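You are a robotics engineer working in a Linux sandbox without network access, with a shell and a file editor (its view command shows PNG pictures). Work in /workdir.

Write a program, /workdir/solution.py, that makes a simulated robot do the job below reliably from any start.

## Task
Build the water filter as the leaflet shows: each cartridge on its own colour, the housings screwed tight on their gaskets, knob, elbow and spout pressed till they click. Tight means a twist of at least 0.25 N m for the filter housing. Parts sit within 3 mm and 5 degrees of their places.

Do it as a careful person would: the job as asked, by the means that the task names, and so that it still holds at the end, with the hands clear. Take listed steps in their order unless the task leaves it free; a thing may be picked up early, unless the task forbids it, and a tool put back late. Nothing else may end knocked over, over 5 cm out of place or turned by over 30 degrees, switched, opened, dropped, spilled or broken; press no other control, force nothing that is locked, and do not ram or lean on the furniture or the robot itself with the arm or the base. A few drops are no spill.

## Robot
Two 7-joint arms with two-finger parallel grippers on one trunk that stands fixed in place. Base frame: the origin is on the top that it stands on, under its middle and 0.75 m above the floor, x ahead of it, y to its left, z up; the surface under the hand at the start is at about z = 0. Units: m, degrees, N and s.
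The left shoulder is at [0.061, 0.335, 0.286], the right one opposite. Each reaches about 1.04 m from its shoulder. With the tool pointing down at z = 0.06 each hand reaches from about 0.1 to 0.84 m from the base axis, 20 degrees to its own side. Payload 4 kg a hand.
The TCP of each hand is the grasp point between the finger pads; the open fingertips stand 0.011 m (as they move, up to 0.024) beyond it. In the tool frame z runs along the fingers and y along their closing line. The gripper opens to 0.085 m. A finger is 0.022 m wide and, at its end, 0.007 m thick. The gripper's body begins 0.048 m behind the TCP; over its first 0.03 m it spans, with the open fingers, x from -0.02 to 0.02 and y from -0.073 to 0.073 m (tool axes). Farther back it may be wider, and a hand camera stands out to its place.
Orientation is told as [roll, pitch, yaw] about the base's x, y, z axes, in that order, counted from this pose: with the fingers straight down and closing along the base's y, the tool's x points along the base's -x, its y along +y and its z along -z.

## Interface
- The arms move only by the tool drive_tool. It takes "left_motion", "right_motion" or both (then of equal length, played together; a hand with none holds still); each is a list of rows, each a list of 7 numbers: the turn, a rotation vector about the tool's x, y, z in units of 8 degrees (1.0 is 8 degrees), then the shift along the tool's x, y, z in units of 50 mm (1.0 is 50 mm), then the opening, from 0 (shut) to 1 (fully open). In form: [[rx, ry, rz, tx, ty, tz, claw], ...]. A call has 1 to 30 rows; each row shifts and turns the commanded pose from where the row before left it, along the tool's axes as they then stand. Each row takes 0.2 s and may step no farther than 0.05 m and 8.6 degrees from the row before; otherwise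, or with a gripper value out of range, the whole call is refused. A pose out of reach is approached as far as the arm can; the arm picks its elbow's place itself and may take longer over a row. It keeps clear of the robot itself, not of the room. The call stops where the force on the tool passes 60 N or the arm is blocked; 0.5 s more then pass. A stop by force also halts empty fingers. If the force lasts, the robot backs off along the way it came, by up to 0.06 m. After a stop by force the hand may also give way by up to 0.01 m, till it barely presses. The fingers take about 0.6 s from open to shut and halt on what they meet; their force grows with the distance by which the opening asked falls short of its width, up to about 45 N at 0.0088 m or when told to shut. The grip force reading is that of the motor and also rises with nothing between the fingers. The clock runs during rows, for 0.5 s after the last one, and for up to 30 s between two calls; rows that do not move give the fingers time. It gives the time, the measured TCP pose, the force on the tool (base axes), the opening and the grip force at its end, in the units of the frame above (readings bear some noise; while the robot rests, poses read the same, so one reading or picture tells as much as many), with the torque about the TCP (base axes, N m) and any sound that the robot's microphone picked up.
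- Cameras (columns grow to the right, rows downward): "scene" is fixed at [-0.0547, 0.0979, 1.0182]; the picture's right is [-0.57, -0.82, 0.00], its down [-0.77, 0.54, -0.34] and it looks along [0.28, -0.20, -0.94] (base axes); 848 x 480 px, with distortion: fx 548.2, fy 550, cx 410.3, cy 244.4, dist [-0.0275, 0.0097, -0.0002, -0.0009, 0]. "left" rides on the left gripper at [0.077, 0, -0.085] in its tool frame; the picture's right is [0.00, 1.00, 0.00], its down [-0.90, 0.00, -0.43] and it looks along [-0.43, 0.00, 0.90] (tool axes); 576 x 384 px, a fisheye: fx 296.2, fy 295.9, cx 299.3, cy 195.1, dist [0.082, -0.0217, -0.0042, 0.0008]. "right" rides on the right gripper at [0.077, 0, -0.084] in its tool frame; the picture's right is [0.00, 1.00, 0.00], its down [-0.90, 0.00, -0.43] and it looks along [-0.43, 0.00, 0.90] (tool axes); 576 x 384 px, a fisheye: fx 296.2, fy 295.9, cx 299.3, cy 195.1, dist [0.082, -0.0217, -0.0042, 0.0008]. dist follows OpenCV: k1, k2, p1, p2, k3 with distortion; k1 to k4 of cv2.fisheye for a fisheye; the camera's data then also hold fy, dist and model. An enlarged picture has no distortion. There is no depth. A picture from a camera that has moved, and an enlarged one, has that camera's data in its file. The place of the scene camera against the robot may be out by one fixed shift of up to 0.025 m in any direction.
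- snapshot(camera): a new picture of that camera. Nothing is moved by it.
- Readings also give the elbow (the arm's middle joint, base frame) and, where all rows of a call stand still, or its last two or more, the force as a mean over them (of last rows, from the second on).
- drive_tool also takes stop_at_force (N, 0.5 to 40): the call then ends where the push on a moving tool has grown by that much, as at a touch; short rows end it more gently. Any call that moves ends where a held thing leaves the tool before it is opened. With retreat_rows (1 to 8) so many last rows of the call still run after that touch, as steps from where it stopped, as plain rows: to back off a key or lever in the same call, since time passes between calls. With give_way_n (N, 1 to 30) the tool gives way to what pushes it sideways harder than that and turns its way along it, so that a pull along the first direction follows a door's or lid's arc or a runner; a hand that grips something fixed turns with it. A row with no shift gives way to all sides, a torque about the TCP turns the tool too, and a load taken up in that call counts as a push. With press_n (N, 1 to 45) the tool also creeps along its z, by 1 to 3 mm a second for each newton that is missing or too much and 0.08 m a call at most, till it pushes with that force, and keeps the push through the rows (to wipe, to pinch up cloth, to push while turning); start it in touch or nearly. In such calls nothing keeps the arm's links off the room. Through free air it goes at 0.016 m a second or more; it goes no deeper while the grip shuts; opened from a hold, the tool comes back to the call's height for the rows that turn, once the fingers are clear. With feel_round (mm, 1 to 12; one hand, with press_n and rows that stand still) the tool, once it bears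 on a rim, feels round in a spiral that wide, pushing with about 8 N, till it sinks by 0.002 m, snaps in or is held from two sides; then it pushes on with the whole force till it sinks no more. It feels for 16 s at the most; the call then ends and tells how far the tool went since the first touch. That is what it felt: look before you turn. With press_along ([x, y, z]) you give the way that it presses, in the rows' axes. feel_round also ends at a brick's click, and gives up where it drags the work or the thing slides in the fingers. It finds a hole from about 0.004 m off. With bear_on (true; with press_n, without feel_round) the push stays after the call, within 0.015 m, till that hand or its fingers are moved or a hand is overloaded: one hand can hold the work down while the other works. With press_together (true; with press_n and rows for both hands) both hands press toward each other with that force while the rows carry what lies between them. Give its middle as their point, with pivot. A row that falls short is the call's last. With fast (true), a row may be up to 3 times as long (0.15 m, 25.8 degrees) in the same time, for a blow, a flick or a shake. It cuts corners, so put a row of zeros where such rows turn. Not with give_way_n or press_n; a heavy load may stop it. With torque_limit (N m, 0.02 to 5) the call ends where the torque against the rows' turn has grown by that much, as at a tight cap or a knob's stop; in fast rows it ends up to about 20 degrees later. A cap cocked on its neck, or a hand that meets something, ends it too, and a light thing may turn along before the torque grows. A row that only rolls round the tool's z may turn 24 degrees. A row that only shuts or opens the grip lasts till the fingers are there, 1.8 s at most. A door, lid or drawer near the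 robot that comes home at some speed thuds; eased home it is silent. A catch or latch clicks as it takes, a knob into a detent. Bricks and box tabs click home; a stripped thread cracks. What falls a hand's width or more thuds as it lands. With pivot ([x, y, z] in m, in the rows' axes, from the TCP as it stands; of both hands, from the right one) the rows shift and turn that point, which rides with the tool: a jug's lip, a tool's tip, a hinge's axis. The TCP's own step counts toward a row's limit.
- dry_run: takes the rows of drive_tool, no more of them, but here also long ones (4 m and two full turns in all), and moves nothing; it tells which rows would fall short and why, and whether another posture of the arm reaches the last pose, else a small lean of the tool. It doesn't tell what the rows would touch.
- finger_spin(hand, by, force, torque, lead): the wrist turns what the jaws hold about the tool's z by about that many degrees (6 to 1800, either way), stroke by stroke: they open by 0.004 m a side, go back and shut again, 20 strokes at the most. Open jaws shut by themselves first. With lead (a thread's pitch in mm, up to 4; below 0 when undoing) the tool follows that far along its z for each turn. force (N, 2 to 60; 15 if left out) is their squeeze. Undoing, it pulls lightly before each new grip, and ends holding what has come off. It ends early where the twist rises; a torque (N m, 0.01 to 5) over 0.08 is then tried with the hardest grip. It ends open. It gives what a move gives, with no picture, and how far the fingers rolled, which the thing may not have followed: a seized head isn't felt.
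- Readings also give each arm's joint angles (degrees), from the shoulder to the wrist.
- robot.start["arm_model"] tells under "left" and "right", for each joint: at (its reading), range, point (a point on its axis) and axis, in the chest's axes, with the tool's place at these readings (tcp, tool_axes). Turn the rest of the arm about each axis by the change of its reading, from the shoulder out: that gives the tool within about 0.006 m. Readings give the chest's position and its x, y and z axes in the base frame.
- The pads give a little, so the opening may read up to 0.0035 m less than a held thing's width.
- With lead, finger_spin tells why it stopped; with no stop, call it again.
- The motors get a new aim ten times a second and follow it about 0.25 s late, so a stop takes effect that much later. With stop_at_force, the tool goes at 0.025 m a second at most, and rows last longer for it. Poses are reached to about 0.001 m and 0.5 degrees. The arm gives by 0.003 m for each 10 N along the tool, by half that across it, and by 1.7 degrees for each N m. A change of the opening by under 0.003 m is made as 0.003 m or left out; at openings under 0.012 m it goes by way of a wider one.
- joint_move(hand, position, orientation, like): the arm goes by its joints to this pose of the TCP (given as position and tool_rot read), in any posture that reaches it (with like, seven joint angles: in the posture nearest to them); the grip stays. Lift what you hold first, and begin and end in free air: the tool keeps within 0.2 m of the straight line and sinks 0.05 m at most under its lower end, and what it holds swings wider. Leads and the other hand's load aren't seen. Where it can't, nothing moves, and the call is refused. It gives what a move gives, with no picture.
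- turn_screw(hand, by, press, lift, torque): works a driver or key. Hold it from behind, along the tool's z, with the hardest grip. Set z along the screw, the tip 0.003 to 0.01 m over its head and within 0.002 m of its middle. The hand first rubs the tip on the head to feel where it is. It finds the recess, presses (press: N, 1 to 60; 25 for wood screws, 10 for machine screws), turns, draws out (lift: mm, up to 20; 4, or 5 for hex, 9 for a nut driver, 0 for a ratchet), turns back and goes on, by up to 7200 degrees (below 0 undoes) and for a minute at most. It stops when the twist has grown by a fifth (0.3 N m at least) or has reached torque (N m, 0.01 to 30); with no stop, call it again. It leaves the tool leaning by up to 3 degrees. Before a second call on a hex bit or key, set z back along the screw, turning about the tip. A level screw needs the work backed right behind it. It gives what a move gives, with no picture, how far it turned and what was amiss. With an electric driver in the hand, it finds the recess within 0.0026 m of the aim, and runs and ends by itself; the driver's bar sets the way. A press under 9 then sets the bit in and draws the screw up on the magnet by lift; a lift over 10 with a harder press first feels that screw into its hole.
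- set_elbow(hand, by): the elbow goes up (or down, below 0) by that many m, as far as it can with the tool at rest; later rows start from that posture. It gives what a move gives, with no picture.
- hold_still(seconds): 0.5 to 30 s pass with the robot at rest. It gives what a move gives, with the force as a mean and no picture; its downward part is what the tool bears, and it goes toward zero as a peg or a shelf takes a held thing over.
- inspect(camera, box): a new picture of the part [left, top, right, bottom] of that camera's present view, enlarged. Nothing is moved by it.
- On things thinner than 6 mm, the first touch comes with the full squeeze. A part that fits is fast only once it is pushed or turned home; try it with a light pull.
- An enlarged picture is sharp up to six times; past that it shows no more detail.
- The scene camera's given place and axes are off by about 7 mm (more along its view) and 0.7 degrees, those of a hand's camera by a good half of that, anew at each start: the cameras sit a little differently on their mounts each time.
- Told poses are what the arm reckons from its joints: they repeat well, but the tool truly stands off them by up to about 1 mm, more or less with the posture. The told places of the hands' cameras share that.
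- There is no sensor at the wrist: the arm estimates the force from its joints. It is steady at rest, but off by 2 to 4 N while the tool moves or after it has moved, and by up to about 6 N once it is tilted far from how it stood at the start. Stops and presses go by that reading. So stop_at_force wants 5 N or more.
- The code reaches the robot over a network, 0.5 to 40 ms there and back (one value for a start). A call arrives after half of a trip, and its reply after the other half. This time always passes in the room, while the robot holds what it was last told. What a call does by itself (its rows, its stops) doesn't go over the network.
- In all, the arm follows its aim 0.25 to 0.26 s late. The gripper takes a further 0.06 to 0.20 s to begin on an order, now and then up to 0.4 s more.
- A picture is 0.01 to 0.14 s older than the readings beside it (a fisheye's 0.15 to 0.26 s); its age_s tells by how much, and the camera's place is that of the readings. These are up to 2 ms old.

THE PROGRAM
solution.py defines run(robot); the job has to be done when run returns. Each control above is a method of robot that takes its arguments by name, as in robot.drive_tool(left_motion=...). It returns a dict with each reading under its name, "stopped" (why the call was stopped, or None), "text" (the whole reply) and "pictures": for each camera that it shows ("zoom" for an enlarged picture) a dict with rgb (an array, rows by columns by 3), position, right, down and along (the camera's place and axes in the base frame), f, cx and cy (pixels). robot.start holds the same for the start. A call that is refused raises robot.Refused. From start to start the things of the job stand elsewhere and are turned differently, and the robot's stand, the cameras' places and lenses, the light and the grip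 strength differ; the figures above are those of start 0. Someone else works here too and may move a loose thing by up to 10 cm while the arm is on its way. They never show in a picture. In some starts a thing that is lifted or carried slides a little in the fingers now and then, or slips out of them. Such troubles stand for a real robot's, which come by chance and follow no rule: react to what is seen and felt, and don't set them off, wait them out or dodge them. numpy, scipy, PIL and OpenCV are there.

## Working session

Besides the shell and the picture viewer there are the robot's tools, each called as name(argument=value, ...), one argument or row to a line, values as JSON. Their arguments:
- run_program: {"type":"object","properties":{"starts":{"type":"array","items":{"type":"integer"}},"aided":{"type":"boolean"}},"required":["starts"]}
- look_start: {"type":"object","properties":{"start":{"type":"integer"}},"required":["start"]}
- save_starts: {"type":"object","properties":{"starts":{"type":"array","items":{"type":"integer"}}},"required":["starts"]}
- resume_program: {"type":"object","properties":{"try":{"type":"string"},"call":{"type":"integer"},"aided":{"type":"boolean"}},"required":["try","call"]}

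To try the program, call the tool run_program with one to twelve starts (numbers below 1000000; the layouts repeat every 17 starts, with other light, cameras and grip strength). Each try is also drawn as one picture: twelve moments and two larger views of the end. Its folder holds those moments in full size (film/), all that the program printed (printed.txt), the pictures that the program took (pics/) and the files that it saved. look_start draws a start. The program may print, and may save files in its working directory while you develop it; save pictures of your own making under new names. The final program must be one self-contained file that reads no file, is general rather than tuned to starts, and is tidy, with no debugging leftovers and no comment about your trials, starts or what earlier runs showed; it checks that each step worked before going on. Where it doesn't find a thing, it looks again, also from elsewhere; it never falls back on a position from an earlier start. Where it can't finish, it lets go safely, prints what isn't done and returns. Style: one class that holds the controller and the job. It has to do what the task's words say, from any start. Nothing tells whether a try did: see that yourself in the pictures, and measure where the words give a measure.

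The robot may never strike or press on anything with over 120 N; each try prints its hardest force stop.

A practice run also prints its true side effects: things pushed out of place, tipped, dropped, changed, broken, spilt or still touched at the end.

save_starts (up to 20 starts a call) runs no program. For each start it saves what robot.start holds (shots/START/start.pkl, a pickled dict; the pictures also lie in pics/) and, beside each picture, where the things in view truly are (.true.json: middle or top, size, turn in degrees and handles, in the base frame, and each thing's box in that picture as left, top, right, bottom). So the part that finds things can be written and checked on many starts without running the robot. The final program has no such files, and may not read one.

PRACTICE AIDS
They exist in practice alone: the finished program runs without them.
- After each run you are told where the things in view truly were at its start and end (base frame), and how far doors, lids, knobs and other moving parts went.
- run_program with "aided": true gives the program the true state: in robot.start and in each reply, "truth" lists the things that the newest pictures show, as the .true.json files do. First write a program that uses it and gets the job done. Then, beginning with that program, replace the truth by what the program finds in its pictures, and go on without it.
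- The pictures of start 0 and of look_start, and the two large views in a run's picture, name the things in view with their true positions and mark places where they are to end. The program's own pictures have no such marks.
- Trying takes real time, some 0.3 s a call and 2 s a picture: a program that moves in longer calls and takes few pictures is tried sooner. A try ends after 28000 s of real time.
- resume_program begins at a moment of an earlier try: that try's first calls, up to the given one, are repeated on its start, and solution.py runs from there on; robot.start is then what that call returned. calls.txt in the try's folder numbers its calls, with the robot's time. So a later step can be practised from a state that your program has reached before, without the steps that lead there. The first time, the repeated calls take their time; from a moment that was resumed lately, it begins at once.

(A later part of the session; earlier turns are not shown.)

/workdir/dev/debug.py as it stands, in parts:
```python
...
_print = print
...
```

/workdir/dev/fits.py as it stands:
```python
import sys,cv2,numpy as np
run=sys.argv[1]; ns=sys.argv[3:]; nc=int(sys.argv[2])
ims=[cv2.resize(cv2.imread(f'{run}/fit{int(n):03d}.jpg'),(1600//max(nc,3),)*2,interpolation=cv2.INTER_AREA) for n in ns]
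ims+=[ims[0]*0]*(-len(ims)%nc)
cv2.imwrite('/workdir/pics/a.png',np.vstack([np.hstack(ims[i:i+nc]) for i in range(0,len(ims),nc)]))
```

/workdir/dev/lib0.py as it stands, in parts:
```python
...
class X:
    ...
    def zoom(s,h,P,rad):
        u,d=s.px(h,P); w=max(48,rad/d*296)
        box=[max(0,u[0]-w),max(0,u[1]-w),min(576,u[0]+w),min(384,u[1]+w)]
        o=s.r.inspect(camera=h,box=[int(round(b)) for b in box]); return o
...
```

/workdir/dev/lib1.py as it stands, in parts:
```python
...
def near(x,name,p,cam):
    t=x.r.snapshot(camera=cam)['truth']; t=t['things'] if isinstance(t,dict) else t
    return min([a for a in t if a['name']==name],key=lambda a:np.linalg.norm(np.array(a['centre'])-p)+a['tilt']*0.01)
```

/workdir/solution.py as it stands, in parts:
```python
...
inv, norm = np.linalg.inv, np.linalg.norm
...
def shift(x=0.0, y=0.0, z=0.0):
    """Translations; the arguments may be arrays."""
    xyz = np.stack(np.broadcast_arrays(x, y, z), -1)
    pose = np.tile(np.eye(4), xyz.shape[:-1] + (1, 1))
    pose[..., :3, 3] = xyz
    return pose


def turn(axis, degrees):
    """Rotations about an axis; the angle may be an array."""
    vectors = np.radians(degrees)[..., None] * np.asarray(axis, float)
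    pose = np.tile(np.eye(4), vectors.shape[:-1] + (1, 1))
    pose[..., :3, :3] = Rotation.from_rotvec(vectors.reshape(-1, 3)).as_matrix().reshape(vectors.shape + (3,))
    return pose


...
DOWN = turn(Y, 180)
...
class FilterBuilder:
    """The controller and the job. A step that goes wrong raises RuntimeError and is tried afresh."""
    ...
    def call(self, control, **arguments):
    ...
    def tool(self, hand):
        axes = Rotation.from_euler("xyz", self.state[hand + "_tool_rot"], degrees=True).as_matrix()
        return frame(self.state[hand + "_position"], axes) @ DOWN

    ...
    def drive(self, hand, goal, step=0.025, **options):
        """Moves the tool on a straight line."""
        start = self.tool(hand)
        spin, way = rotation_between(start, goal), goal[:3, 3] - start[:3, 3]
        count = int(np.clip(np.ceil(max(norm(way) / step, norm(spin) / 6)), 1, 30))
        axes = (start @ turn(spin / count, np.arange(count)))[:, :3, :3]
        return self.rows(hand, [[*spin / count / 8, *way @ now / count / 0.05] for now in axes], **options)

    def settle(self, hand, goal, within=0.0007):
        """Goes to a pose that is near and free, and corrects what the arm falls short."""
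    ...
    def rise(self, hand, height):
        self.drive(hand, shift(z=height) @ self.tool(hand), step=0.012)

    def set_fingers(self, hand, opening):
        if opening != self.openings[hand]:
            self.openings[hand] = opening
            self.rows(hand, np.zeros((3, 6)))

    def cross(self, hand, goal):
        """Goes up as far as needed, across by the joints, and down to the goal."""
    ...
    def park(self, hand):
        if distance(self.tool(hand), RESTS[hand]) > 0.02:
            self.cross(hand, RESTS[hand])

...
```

View /workdir/pics/a.png

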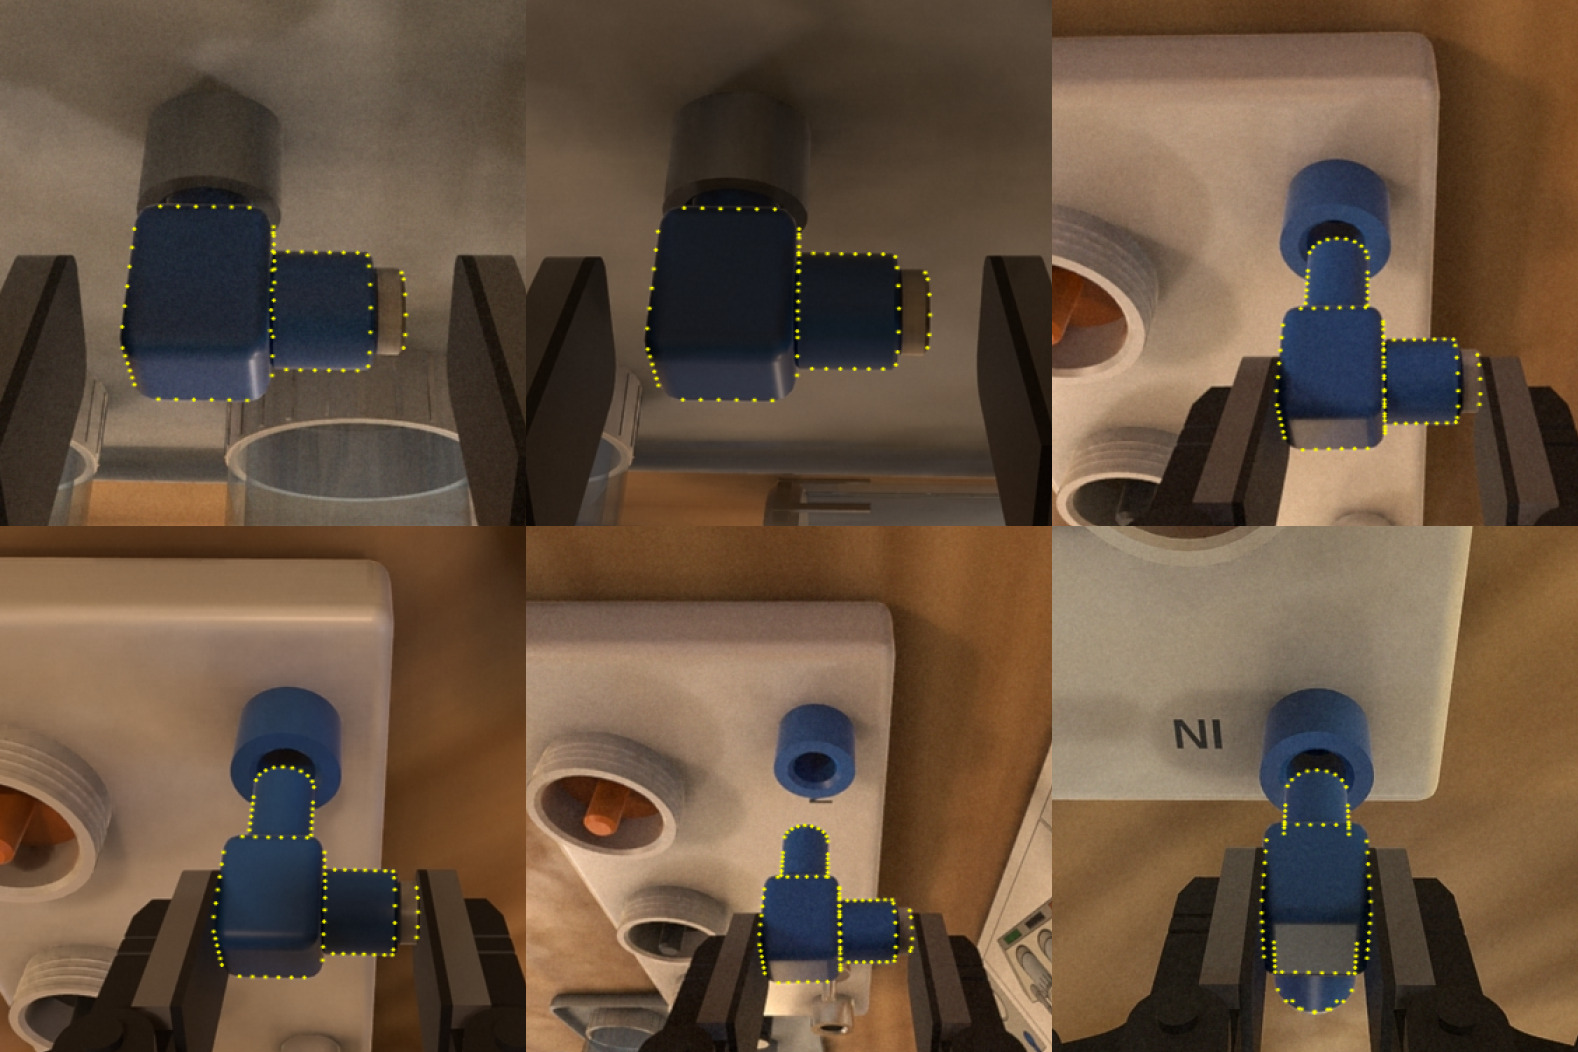

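```bash
cd /workdir; awk '$1>180 && $1<196' runs/015_start1/log.txt | cut -c1-230; echo;  awk '/INSTALL gasket/{f++} f>=2' runs/015_start3/log.txt | cut -c1-200 | grep -v " j [lr] 0\|settled" | sed -n '12,52p'; grep -v "      \. " runs/015_start3/log.txt | cut -c1-150 | sed -n '19,50p'
```

```text
 181.0    load #13 0.50 d (-0.4 -0.2 0.1|0.3 0.1 -0.5)
 181.0    follow base #14 0.00 False d (0.0 0.0 0.0|0.0 0.0 0.0)
 181.0   find_base
 182.3       . d r 2 [413.0, -209.3, 140.0] F [-0.1, 0.2, -1.7] T 0.02 w 0.018 q [-2, 92] 
 187.6       . j r 0 [286.5, -213.9, 340.3] F [0.3, -0.6, -0.5] T 0.04 w 0.018 q [0, 1] 
 188.6 !! elbow: the base has moved
 188.6   insert
 193.0       . d r 3 [314.1, -206.4, 314.9] F [0.6, -0.9, -0.5] T 0.11 w 0.032 q [5, 18] 
 193.0 !! elbow: it slipped out of the fingers
 193.0   survey

 275.9       . d l 6 [343.7, 126.5, 63.8] F [1.8, 0.0, -1.4] T -0.03 w 0.0064 q [0, -15] 20 
 275.9   insert
 277.1       . d l 3 [343.0, 127.0, 119.6] F [0.7, 0.0, -2.2] T 0.01 w 0.0064 q [0, -16] 
 280.5       . d l 1 [326.9, -165.5, 104.4] F [0.7, -1.0, -1.7] T 0.06 w 0.0064 q [-1, 18] 
 281.5    load #27 0.46 d (0.8 -0.1 -0.9|0.3 1.4 -0.0)
 281.5    follow base #28 0.71 True d (0.5 0.5 -0.1|-0.0 0.0 -0.1)
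 282.4       . d l 1 [327.1, -165.8, 103.9] F [0.5, -1.1, -2.1] T 0.04 w 0.0064 q [-1, 19] 
 284.1       . d l 6 [327.8, -165.9, 75.7] F [-1.5, -0.5, -0.8] T 0.26 w 0.0064 q [-1, 19] 8 
 285.1    load #29 0.62 d (-0.9 -0.2 0.7|-0.1 -0.4 0.0)
 285.1    follow base #30 0.59 True d (0.2 0.2 0.2|0.0 -0.0 0.0)
 286.1       . d l 1 [327.2, -166.3, 77.4] F [-0.7, -0.6, -1.3] T 0.14 w 0.0064 q [-1, 18] 
 287.2       . d l 3 [330.1, -165.3, 73.9] F [-0.6, 0.7, -2.5] T 0.11 w 0.0064 q [-4, 23] 
 288.1       . d l 2 [331.2, -166.2, 71.4] F [-0.4, 0.5, -2.6] T 0.09 w 0.0064 q [-4, 23] 
 289.1       . d l 2 [328.7, -165.8, 72.5] F [-1.2, 0.3, -2.9] T 0.11 w 0.0064 q [-4, 22] 
 290.0       . d l 2 [327.9, -166.7, 71.0] F [-1.1, 0.8, 0.1] T 0.11 w 0.0064 q [-4, 22] 
 291.5       . d l 3 [327.9, -167.4, 70.6] F [-1.7, 0.4, 1.9] T 0.13 w 0.0212 q [-4, 22] 
 292.6       . d l 3 [327.8, -166.7, 99.8] F [-0.3, -0.1, -1.0] T 0.07 w 0.0209 q [-4, 22] 
 293.6    follow base #31 0.71 True d (-0.3 -0.2 0.4|0.0 0.0 -0.0)
 293.6    examine #32 0.42 (-0.2 0.2 36.4|-0.6 0.8 -0.0) lean 1.0 False
 293.6 !! gasket: the gasket doesn't sit right
 293.6   plan gasket right cost 1.4 tilt 0 w 0.006 [ 0.352  -0.1611  0.0376] lean 0 
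 295.0       . d l 2 [327.5, -166.3, 139.6] F [-0.9, -0.3, -1.3] T 0.07 w 0.0209 q [-4, 21] 
 306.9       . d r 2 [353.4, -187.0, 79.0] F [-1.0, 2.3, 0.2] T 0.2 w 0.0209 q [-1, -21] 
 307.9    follow gasket #33 0.35 True d (-2.0 -2.2 0.5|-1.3 -0.0 0.0)
 308.8       . d r 1 [353.0, -187.4, 80.3] F [-1.0, 2.0, -1.1] T 0.24 w 0.0209 q [0, -24] 
 309.5       . d r 1 [351.9, -188.4, 80.2] F [-0.7, 4.2, -0.8] T 0.29 w 0.0209 q [1, -25] 
 311.0       . d r 4 [352.3, -187.2, 68.2] F [-0.4, 2.5, 1.7] T 0.18 w 0.0209 q [0, -24] 8 stopped in row 4 (right hand): the force on the tool changed by as much as was asked; the commanded pose now 
 312.1       . d r 2 [352.3, -187.6, 68.1] F [-0.3, 3.1, 1.7] T 0.23 w 0.0209 q [0, -24] 8 stopped in row 2 (right hand): the force on the tool changed by as much as was asked; the commanded pose now 
 312.1 !! gasket: the right hand met something
 312.1   plan gasket right cost 1.4 tilt 1 w 0.006 [ 0.35   -0.1633  0.0381] lean 1 
 313.4       . d r 3 [351.6, -187.9, 120.3] F [-2.4, -0.6, 0.0] T 0.27 w 0.0209 q [0, -24] 
 317.0       . d r 2 [368.0, -181.2, 80.9] F [-2.1, 1.8, 0.7] T 0.15 w 0.0209 q [0, 15] 
 318.0    follow gasket #34 0.30 True d (-5.0 -1.6 0.7|2.4 -1.7 0.0)
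 318.9       . d r 1 [362.3, -184.0, 81.1] F [-1.0, 1.5, -0.4] T 0.13 w 0.0209 q [-2, 18] 
 320.3       . d r 4 [361.7, -183.6, 70.2] F [-0.7, 1.4, 2.7] T 0.16 w 0.0209 q [-2, 18] 8 stopped in row 4 (right hand): the force on the tool changed by as much as was asked; the commanded pose now 
 321.4       . d r 2 [361.7, -183.7, 70.2] F [0.6, 1.8, 0.4] T 0.22 w 0.0209 q [-2, 18] 8 stopped in row 2 (right hand): the force on the tool changed by as much as was asked; the commanded pose now l
 321.4 !! gasket: the right hand met something
 321.4   plan gasket left cost 1.4 tilt 1 w 0.006 [ 0.345  -0.165   0.0388] lean 1 
 322.5       . d r 2 [361.5, -183.5, 121.0] F [-2.9, 1.4, -0.6] T 0.17 w 0.0209 q [-3, 18] 
 335.1       . d l 2 [322.4, -153.8, 80.3] F [1.2, 1.5, -1.9] T 0.18 w 0.0209 q [0, 54] 
 336.1    follow gasket #35 0.58 True d (7.3 2.3 3.5|2.0 7.2 0.2)
 101.4   plan elbow right cost 1.6 tilt 29 w 0.035 [ 0.3548 -0.4391  0.0211] lean 0 
 114.8    follow elbow #1 0.68 True d (0.1 0.3 1.5|1.4 0.5 -0.1)
 120.0    follow elbow #2 0.64 True d (0.0 0.4 -0.3|0.9 0.3 -1.3)
 124.1   insert
 132.5    load #3 0.49 d (-7.0 -0.2 5.2|-0.3 -11.4 0.4)
 132.5    follow base #4 0.56 True d (0.1 -0.2 0.2|0.1 0.0 -0.0)
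 136.1    load #5 0.57 d (3.2 0.3 -2.4|-0.5 4.9 0.1)
 136.1    follow base #6 0.56 True d (0.2 0.2 -0.1|0.1 0.0 0.0)
 164.6    press True
 168.8    follow base #7 0.57 True d (0.0 -0.2 0.2|-0.0 -0.0 0.0)
 168.8    examine #8 0.64 (1.1 -0.4 29.2|-1.8 -1.8 3.6) lean 2.6 True
 168.8 INSTALL knob
 168.8   plan knob right cost 0.9 tilt 6 w 0.026 [ 0.3552 -0.3648  0.0128] lean 0 
 177.9    follow knob #9 0.72 True d (-1.8 -0.0 0.6|-0.0 0.4 0.0)
 182.2    follow knob #10 0.73 True d (0.2 -0.4 0.7|0.1 -0.2 0.0)
 187.7   insert
 192.2    load #11 0.68 d (-1.0 -0.0 0.8|0.3 -1.7 -0.0)
 192.2    follow base #12 0.73 True d (-0.5 0.2 -0.5|-0.0 -0.0 -0.1)
 195.6    load #13 0.68 d (0.2 0.0 -0.1|0.0 0.2 -0.0)
 195.6    follow base #14 0.68 True d (-0.2 0.3 0.2|-0.0 -0.0 -0.0)
 212.6    press True
 216.4    follow base #15 0.63 True d (0.2 -0.2 -0.1|-0.0 -0.0 0.0)
 216.4    examine #16 0.78 (-0.6 -0.8 40.8|-0.4 1.0 35.3) lean 1.0 True
 216.4 INSTALL gasket
 216.4   plan gasket right cost 0.7 tilt 0 w 0.006 [0.3471 0.0703 0.0108] lean 0 
 223.2    follow gasket #17 0.69 True d (-0.8 0.1 2.3|-0.5 -0.3 0.0)
 227.1    follow gasket #18 0.71 True d (0.1 0.1 -0.1|0.0 0.1 -0.0)
 232.5   insert
 238.1    load #19 0.61 d (1.4 0.1 -0.6|0.7 1.0 -0.0)
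 238.1    follow base #20 0.73 True d (-0.2 0.2 0.1|-0.0 0.0 0.1)
 243.2    load #21 0.59 d (-0.2 -0.1 0.1|-0.3 -0.6 0.0)
 243.2    follow base #22 0.55 True d (-0.1 -0.4 -0.3|-0.1 -0.1 -0.1)
```

```bash
cd /workdir; python3 dev/fits.py runs/015_start3 3 24 29 32 33 35 36
```

```text
(no output)
```

View /workdir/pics/a.png

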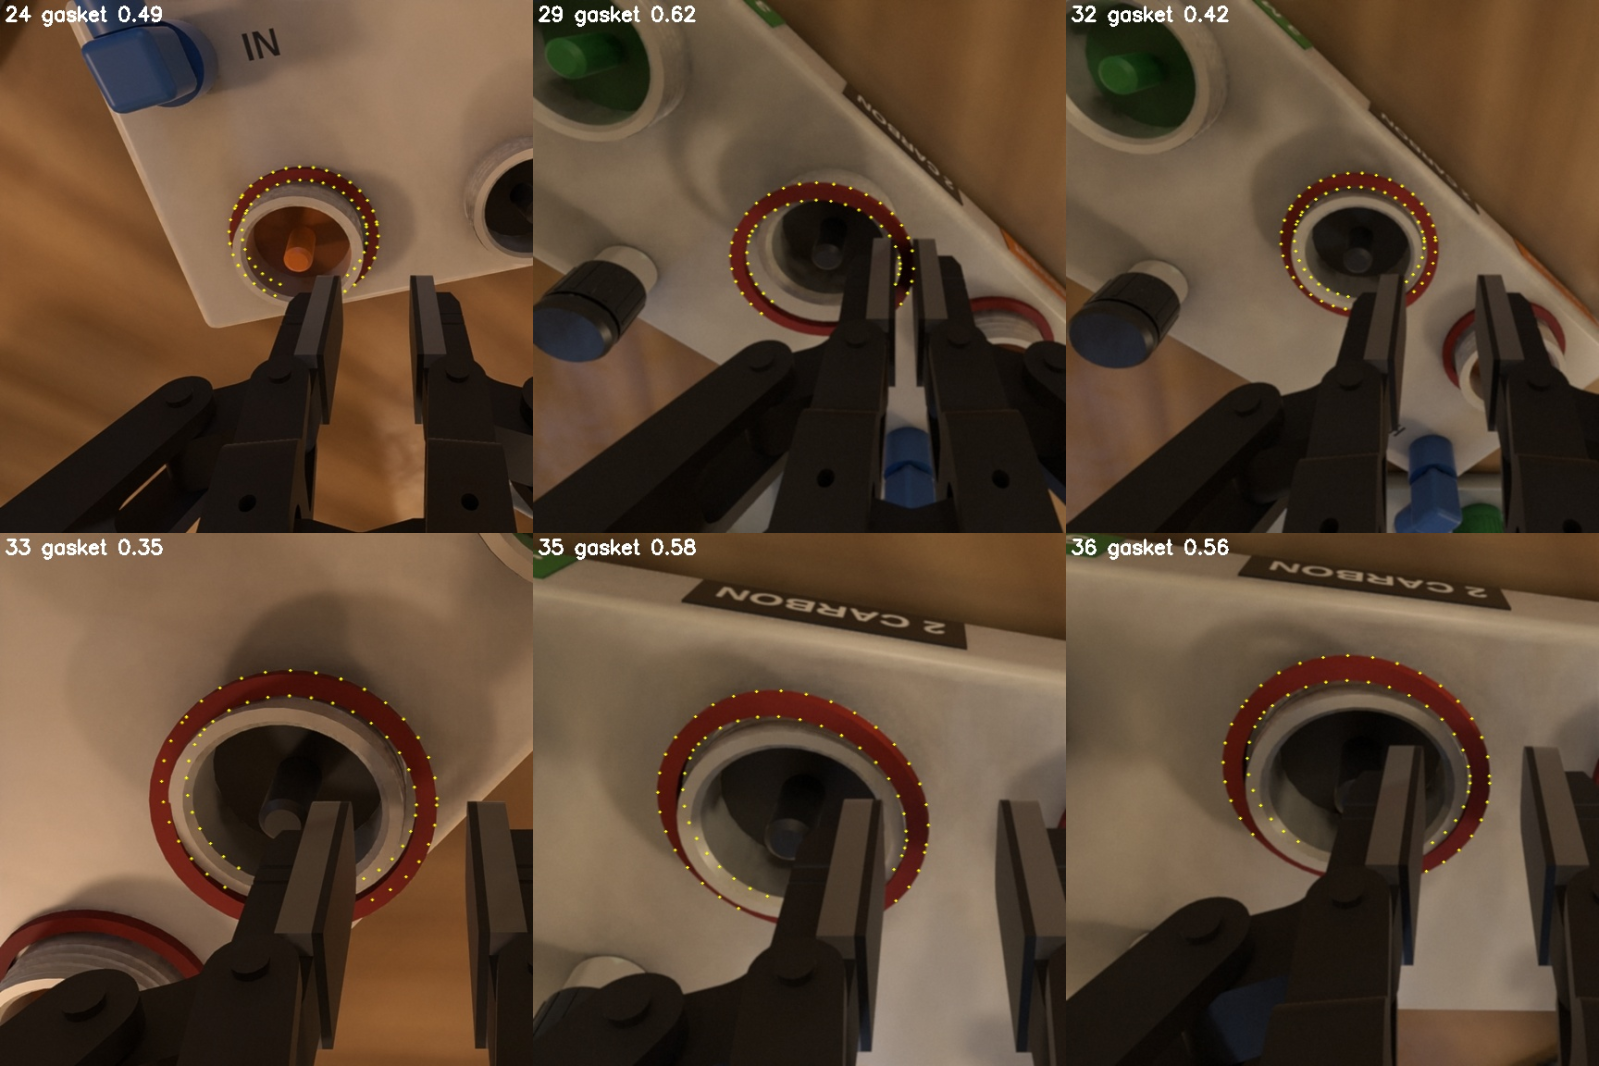

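```bash
cd /workdir; grep -v "      \. " runs/015_start7/log.txt | awk '/INSTALL gasket/{f=1} f' | cut -c1-130 | head -42; python3 dev/fits.py runs/015_start7 3 19 21 27
```

```text
 205.9 INSTALL gasket
 205.9   plan gasket right cost 0.5 tilt 0 w 0.006 [0.3349 0.0708 0.012 ] lean 0 
 213.3    follow gasket #17 0.54 True d (-0.9 -0.8 0.2|-0.3 0.3 -0.0)
 217.2    follow gasket #18 0.56 True d (0.3 0.1 0.2|-0.1 -0.1 0.0)
 221.9   insert
 226.7    load #19 0.35 d (-3.6 -0.2 3.2|0.4 -9.7 0.0)
 226.7    follow base #20 0.53 True d (0.3 -0.3 -0.1|-0.0 0.0 0.0)
 230.8    load #21 0.29 d (1.2 0.0 -1.2|0.2 4.2 0.0)
 230.8    follow base #22 0.41 True d (0.0 0.1 -0.3|-0.0 0.0 0.1)
 239.1    follow base #23 0.67 True d (-0.2 -0.0 0.3|-0.0 0.0 -0.2)
 239.1    examine #24 0.49 (0.3 0.8 29.4|-1.3 -0.7 0.0) lean 1.5 False
 239.1 INSTALL gasket
 239.1   plan gasket right cost 0.6 tilt 0 w 0.006 [0.3363 0.1549 0.0113] lean 0 
 245.0    follow gasket #25 0.46 True d (3.4 -3.4 1.0|-0.4 0.2 0.0)
 248.2    follow gasket #26 0.51 True d (-0.1 -0.1 -0.2|-0.1 0.1 -0.0)
 252.7   insert
 258.4    load #27 0.44 d (0.9 0.2 -0.2|0.4 1.4 -0.0)
 258.4    follow base #28 0.72 True d (-0.1 0.3 -0.0|-0.1 0.0 0.1)
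 262.1    load #29 0.37 d (-0.4 -0.2 0.6|0.5 0.1 -0.0)
 262.1    follow base #30 0.52 True d (-0.3 0.0 -0.1|0.0 -0.0 -0.0)
 269.9    follow base #31 0.67 True d (0.2 -0.2 0.1|-0.0 -0.0 -0.0)
 269.9    examine #32 0.48 (-0.5 -0.4 30.2|-1.6 -1.1 -0.0) lean 2.0 False
 269.9 INSTALL gasket
 269.9   plan gasket left cost 0.9 tilt 0 w 0.006 [0.3377 0.2393 0.0109] lean 0 
 285.9    follow gasket #33 0.67 True d (4.8 -6.0 2.1|-0.1 0.1 -0.0)
 290.6    follow gasket #34 0.70 True d (0.3 0.0 0.1|0.0 -0.1 0.0)
 296.2   insert
 300.8 !! gasket: it slipped out of the fingers
 300.8   survey
 306.8   found gasket [0.3777 0.19   0.0118] lean 0 0.77 
 306.8   plan gasket left cost 0.5 tilt 0 w 0.006 [0.3777 0.19   0.0118] lean 0 
 313.6    follow gasket #35 0.69 True d (-0.8 -0.1 0.9|-0.1 1.2 0.0)
 316.8    follow gasket #36 0.71 True d (0.0 -0.0 0.0|0.1 0.0 -0.0)
 321.1   insert
 327.6    load #37 0.66 d (-0.8 -0.0 0.7|0.3 -0.2 0.0)
 327.6    follow base #38 0.41 True d (-0.3 0.1 0.2|0.0 -0.0 -0.1)
 330.6    load #39 0.63 d (0.1 0.1 -0.3|-0.1 0.5 0.0)
 330.6    follow base #40 0.48 True d (0.2 0.3 0.1|0.1 0.1 -0.1)
 340.0    follow base #41 0.60 True d (0.1 -0.0 0.1|-0.0 0.0 0.0)
 340.0    examine #42 0.48 (0.2 -1.1 30.3|1.0 0.7 -0.0) lean 1.2 False
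 340.0 INSTALL cartridge
 340.0   plan cartridge right cost 0.0 tilt 0 w 0.035 [0.2367 0.1565 0.0475] lean 0 
```

View /workdir/pics/a.png

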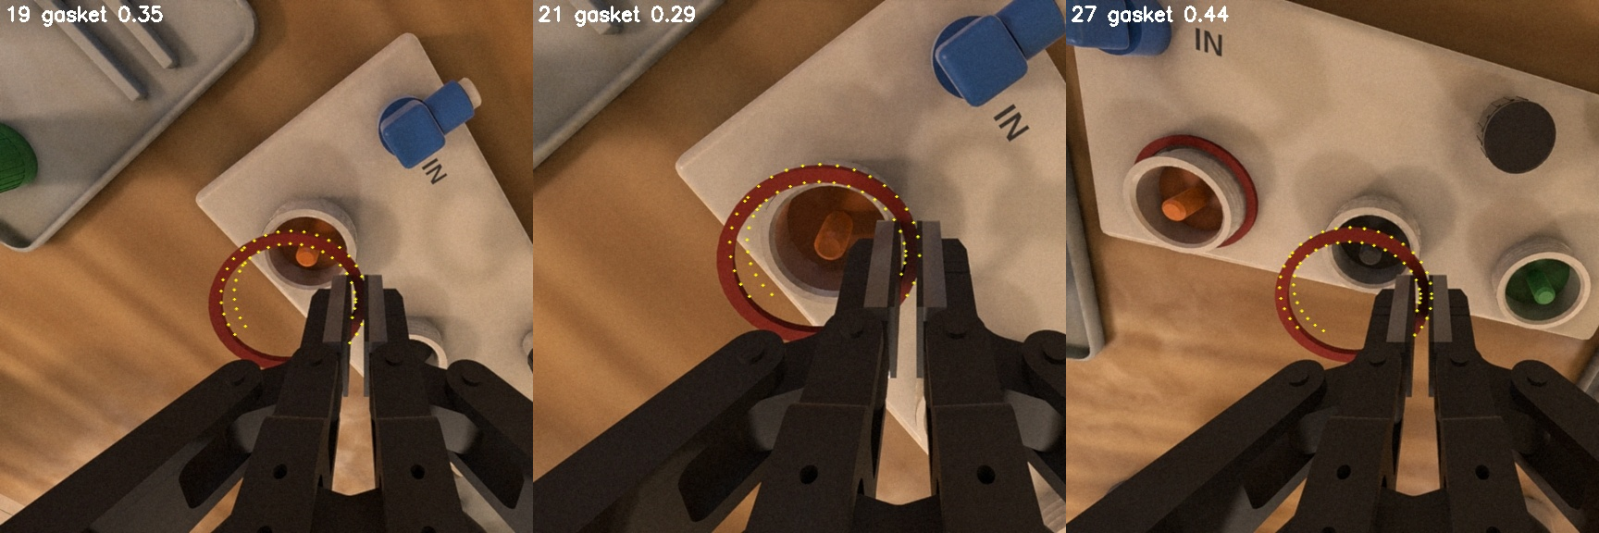

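```bash
cd /workdir; grep -l "grip 0.05" runs/00*/*.txt; f=$(grep -l "grip 0.05" runs/00*/*.txt | head -1); grep -A12 "grip 0.062" $f | cut -c1-220; d=$(dirname $f); ls $d/pics | grep png | tail -9 | tr '\n' ' '; python3 - <<E
import cv2,glob,numpy as np
fs=sorted(glob.glob('$d/pics/*zoom.png'))[-8:]
ims=[cv2.resize(cv2.imread(f),(400,400)) for f in fs]
cv2.imwrite('pics/a.png',np.vstack([np.hstack(ims[:4]),np.hstack(ims[4:])]))
E
```

```text
runs/006_start2/log.txt
grip 0.062 t 72.2 [0.2972, 0.0212, 0.0301] [0.3, 0.1, 89.6] F [0.4, 0.0, -2.0] Tz -0.07 w 0.0624 0.0  ['stops so far: 1, the hardest at 60 N']
grip 0.058 t 73.4 [0.2972, 0.0212, 0.03] [0.3, 0.1, 89.6] F [0.5, 0.1, -1.9] Tz -0.08 w 0.0585 0.0  ['stops so far: 1, the hardest at 60 N']
grip 0.055 t 74.4 [0.2972, 0.0212, 0.03] [0.3, 0.1, 89.6] F [0.2, 0.1, -2.1] Tz -0.08 w 0.0556 0.8  ['stops so far: 1, the hardest at 60 N']
grip 0.052 t 75.6 [0.2972, 0.0212, 0.03] [0.3, 0.1, 89.6] F [0.5, 0.3, -2.0] Tz -0.08 w 0.0524 0.2  ['stops so far: 1, the hardest at 60 N']
grip 0.049 t 76.8 [0.2972, 0.0213, 0.03] [0.3, 0.0, 89.6] F [0.4, 0.1, -2.0] Tz -0.07 w 0.0496 0.4  ['stops so far: 1, the hardest at 60 N']
grip 0.046 t 78.0 [0.2972, 0.0213, 0.0299] [0.3, 0.0, 89.6] F [0.5, 0.0, -2.0] Tz -0.07 w 0.0464 0.6  ['stops so far: 1, the hardest at 60 N']
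lift t 79.2 [0.2973, 0.0206, 0.0603] [0.3, 0.1, 89.6] F [-0.9, -0.7, -2.9] Tz -0.19 w 0.0464 0.0  ['stops so far: 1, the hardest at 60 N']
   TRUTH housing gasket [0.296, 0.022, 0.014] 0.0 0 [0.012, 0.015]
   TRUTH housing gasket [0.297, 0.105, 0.014] 0.0 0 [0.012, 0.015]
   TRUTH housing gasket [0.297, 0.189, 0.014] 0.0 0 [0.012, 0.015]
080_zoom.png 082_zoom.png 084_zoom.png 086_zoom.png 089_zoom.png 091_zoom.png 093_zoom.png 095_zoom.png 096_left.png 
```

View /workdir/pics/a.png

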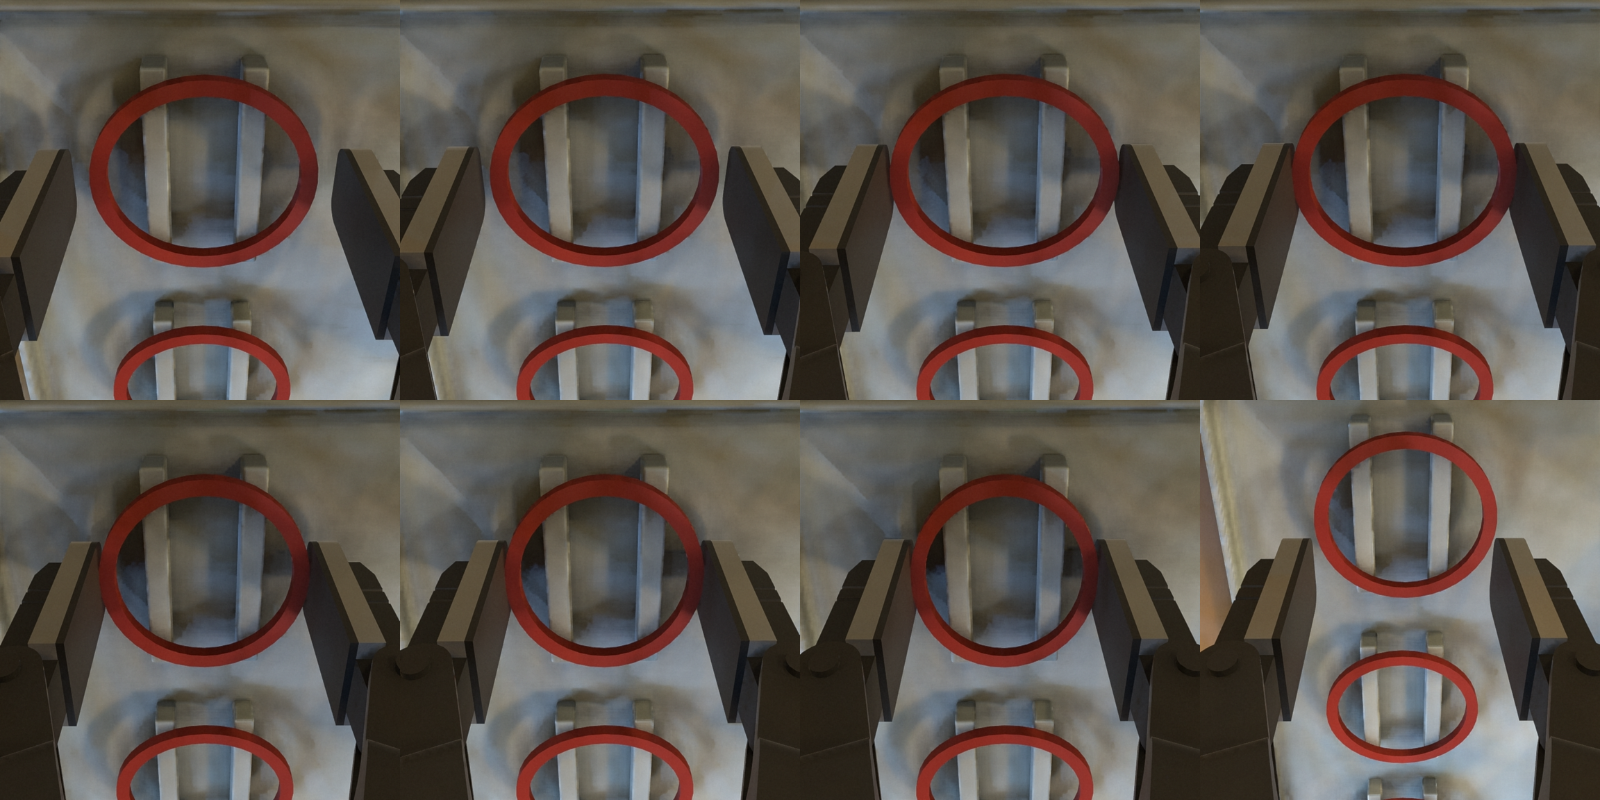

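```bash
cd /workdir; cat > dev/x2.py <<'E'
def run(robot):
    J=_S.job=FilterBuilder(robot); h='left'; J.park('right'); out=open('x.txt','w')
    def tru(near):
        t=robot.inspect(camera=h,box=[150,60,450,360])['truth']; t=t['things'] if isinstance(t,dict) else t
        return min((o for o in t if 'gasket' in o['name']),key=lambda o:norm(np.array(o['centre'])[:2]-near[:2]))
    C=np.array([.297,.105,.012]); J.cross(h,shift(.272,.105,.15)@turn(Z,-90+180)@DOWN)
    for deep,op,press in [(0,0,2),(0,0,1),(0,0,3),(0,.0045,2),(0,.0045,1),(0,.0055,2),(0,.003,2),(1.5,0,2),(3,0,2),(3,.0045,2),(1.5,.0045,2)]:
        C=np.array(tru(C)['centre']); C[0]=C[0]
        G=lambda x,z: shift(C[0]-.0252-x/1e3,C[1],.0355+z/1e3)@turn(Z,90)@DOWN
        J.set_fingers(h,.0125); J.settle(h,G(0,12)); J.settle(h,G(0,.7))
        if deep: J.settle(h,G(6,.5)); J.settle(h,G(6,-deep))
        else: J.drive(h,shift(z=-(press+.5)/1e3)@J.tool(h),step=.001)
        a=(J.tool(h)[2,3],J.state[h+'_contact_force'][2]); J.set_fingers(h,op); b=(J.tool(h)[2,3],J.state[h+'_gripper_width'],J.state[h+'_finger_force'])
        P=J.tool(h); J.rise(h,.03); o=tru(C); r=[(o['tilt'],o['foot_top_z'])]
        for k in range(2):
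            J.drive(h,shift(y=.04)@J.tool(h),step=.04); J.drive(h,shift(y=-.04)@J.tool(h),step=.04); J.call('hold_still',seconds=4); o=tru(C); r.append((o['tilt'],o['foot_top_z']))
        _print(deep,op,press,a,b,r,J.state[h+'_gripper_width'],J.tool(h)[2,3],o['centre'],file=out,flush=True)
        J.settle(h,shift(.2718,.105,.0372)@turn(Z,90)@DOWN); J.set_fingers(h,.0125); J.rise(h,.02)
E
(cat src/[a-e]_*.py dev/debug.py dev/x2.py) > solution.py
```

```text
(no output)
```

run_program(
  starts=[2],
  aided=true,
)

```text
start 2: the program crashed; ended at 205 s after 174 calls; force stops 0; side effects: wf left is still touched; picture: runs/016_start2/film.png
truly, at the start (base frame, m): water filter base middle [0.29, -0.193, 0.028], turned -99.0 degrees; housing gasket middle [0.297, 0.021, 0.014], turned 0.0 degrees; sediment cartridge middle [0.197, 0.105, 0.047], turned 0.0 degrees; housing gasket middle [0.297, 0.105, 0.014], turned 0.0 degrees; carbon cartridge middle [0.197, 0.189, 0.047], turned 0.0 degrees; housing gasket middle [0.297, 0.189, 0.014], turned 0.0 degrees; mineral cartridge middle [0.197, 0.021, 0.047], turned 0.0 degrees; filter housing middle [0.203, -0.419, 0.054], turned 180.0 degrees; filter housing middle [0.094, -0.554, 0.028], turned -148.0 degrees; filter housing middle [0.226, -0.595, 0.032], turned -142.0 degrees; swivel spout middle [0.305, -0.586, 0.073], turned -180.0 degrees; inlet elbow middle [0.305, -0.489, 0.023], turned 180.0 degrees; tap knob middle [0.305, -0.415, 0.015], turned 180.0 degrees; water filter leaflet middle [0.527, -0.114, 0.133], turned -100.0 degrees; spray bottle trigger middle [0.45, -0.849, 0.097], turned to -0.0 degrees (shut 0.0, open 20.0); filter cartridge tray middle [0.255, 0.105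, 0.006], turned 0.0 degrees
truly, at the end (base frame, m): water filter base middle [0.29, -0.193, 0.028], turned -99.0 degrees; housing gasket middle [0.285, 0.019, 0.013], turned 1.0 degrees; sediment cartridge middle [0.184, 0.102, 0.046], turned 1.0 degrees; housing gasket middle [0.294, 0.105, 0.013], turned -5.0 degrees; carbon cartridge middle [0.183, 0.186, 0.046], turned 1.0 degrees; housing gasket middle [0.283, 0.187, 0.013], turned 1.0 degrees; mineral cartridge middle [0.185, 0.018, 0.046], turned 1.0 degrees; filter housing middle [0.203, -0.419, 0.054], turned 180.0 degrees; filter housing middle [0.094, -0.554, 0.028], turned -148.0 degrees; filter housing middle [0.226, -0.595, 0.032], turned -142.0 degrees; swivel spout middle [0.305, -0.586, 0.073], turned -180.0 degrees; inlet elbow middle [0.305, -0.489, 0.023], turned 180.0 degrees; tap knob middle [0.305, -0.415, 0.015], turned 180.0 degrees; filter cartridge tray middle [0.242, 0.103, 0.006], turned 1.0 degrees; water filter leaflet middle [0.527, -0.114, 0.133], turned -100.0 degrees
truly, parts that move: spray bottle trigger turns from 0 (shut) to 20 (open) degrees: -0 at the start, -0 to -0 on the way, -0 at the end
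Traceback (most recent call last):
  File "solution.py", line 1382, in run
    if deep: J.settle(h,G(6,.5)); J.settle(h,G(6,-deep))
                                  ~~~~~~~~^^^^^^^^^^^^^^
  File "solution.py", line 1337, in g
    r = f(self, *a, **k)
  File "solution.py", line 722, in settle
    raise RuntimeError(f"the {hand} hand falls short")
RuntimeError: the left hand falls short
```

```bash
cd /workdir; cat runs/016_start2/x.txt | sed 's/np.float64//g'
```

```text
0 0 2 ((0.0361), 4.3) ((0.036), 0.0065, 48.0) [(0, [0.04, 0.044]), (0, [0.04, 0.043]), (0, [0.04, 0.043])] 0.0065 0.0639 [0.298, 0.105, 0.042]
0 0 1 ((0.0362), 0.8) ((0.0358), 0.0065, 47.8) [(3, [0.041, 0.047]), (3, [0.04, 0.046]), (3, [0.04, 0.046])] 0.0065 0.0646 [0.296, 0.104, 0.043]
0 0 3 ((0.036), 8.5) ((0.036), 0.0065, 48.1) [(3, [0.038, 0.045]), (4, [0.037, 0.045]), (4, [0.038, 0.045])] 0.0065 0.0623 [0.296, 0.106, 0.041]
0 0.0045 2 ((0.036), 3.3) ((0.0359), 0.0065, 10.5) [(0, [0.039, 0.043]), (0, [0.039, 0.043]), (0, [0.039, 0.042])] 0.0065 0.0634 [0.297, 0.105, 0.041]
0 0.0045 1 ((0.0365), 1.4) ((0.0361), 0.0065, 10.0) [(0, [0.041, 0.044]), (0, [0.04, 0.044]), (0, [0.041, 0.044])] 0.0065 0.0649 [0.296, 0.104, 0.042]
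0 0.0055 2 ((0.036), 4.2) ((0.036), 0.0065, 1.5) [(0, [0.039, 0.042]), (0, [0.039, 0.043]), (0, [0.039, 0.043])] 0.0065 0.0638 [0.297, 0.104, 0.041]
0 0.003 2 ((0.0362), 1.6) ((0.0361), 0.0065, 16.6) [(0, [0.04, 0.043]), (0, [0.039, 0.043]), (0, [0.039, 0.043])] 0.0065 0.0637 [0.297, 0.104, 0.041]
1.5 0 2 ((0.036), 14.9) ((0.036), 0.006, 47.5) [(0, [0.034, 0.037]), (0, [0.034, 0.038]), (0, [0.034, 0.037])] 0.006 0.0585 [0.29, 0.105, 0.036]
```

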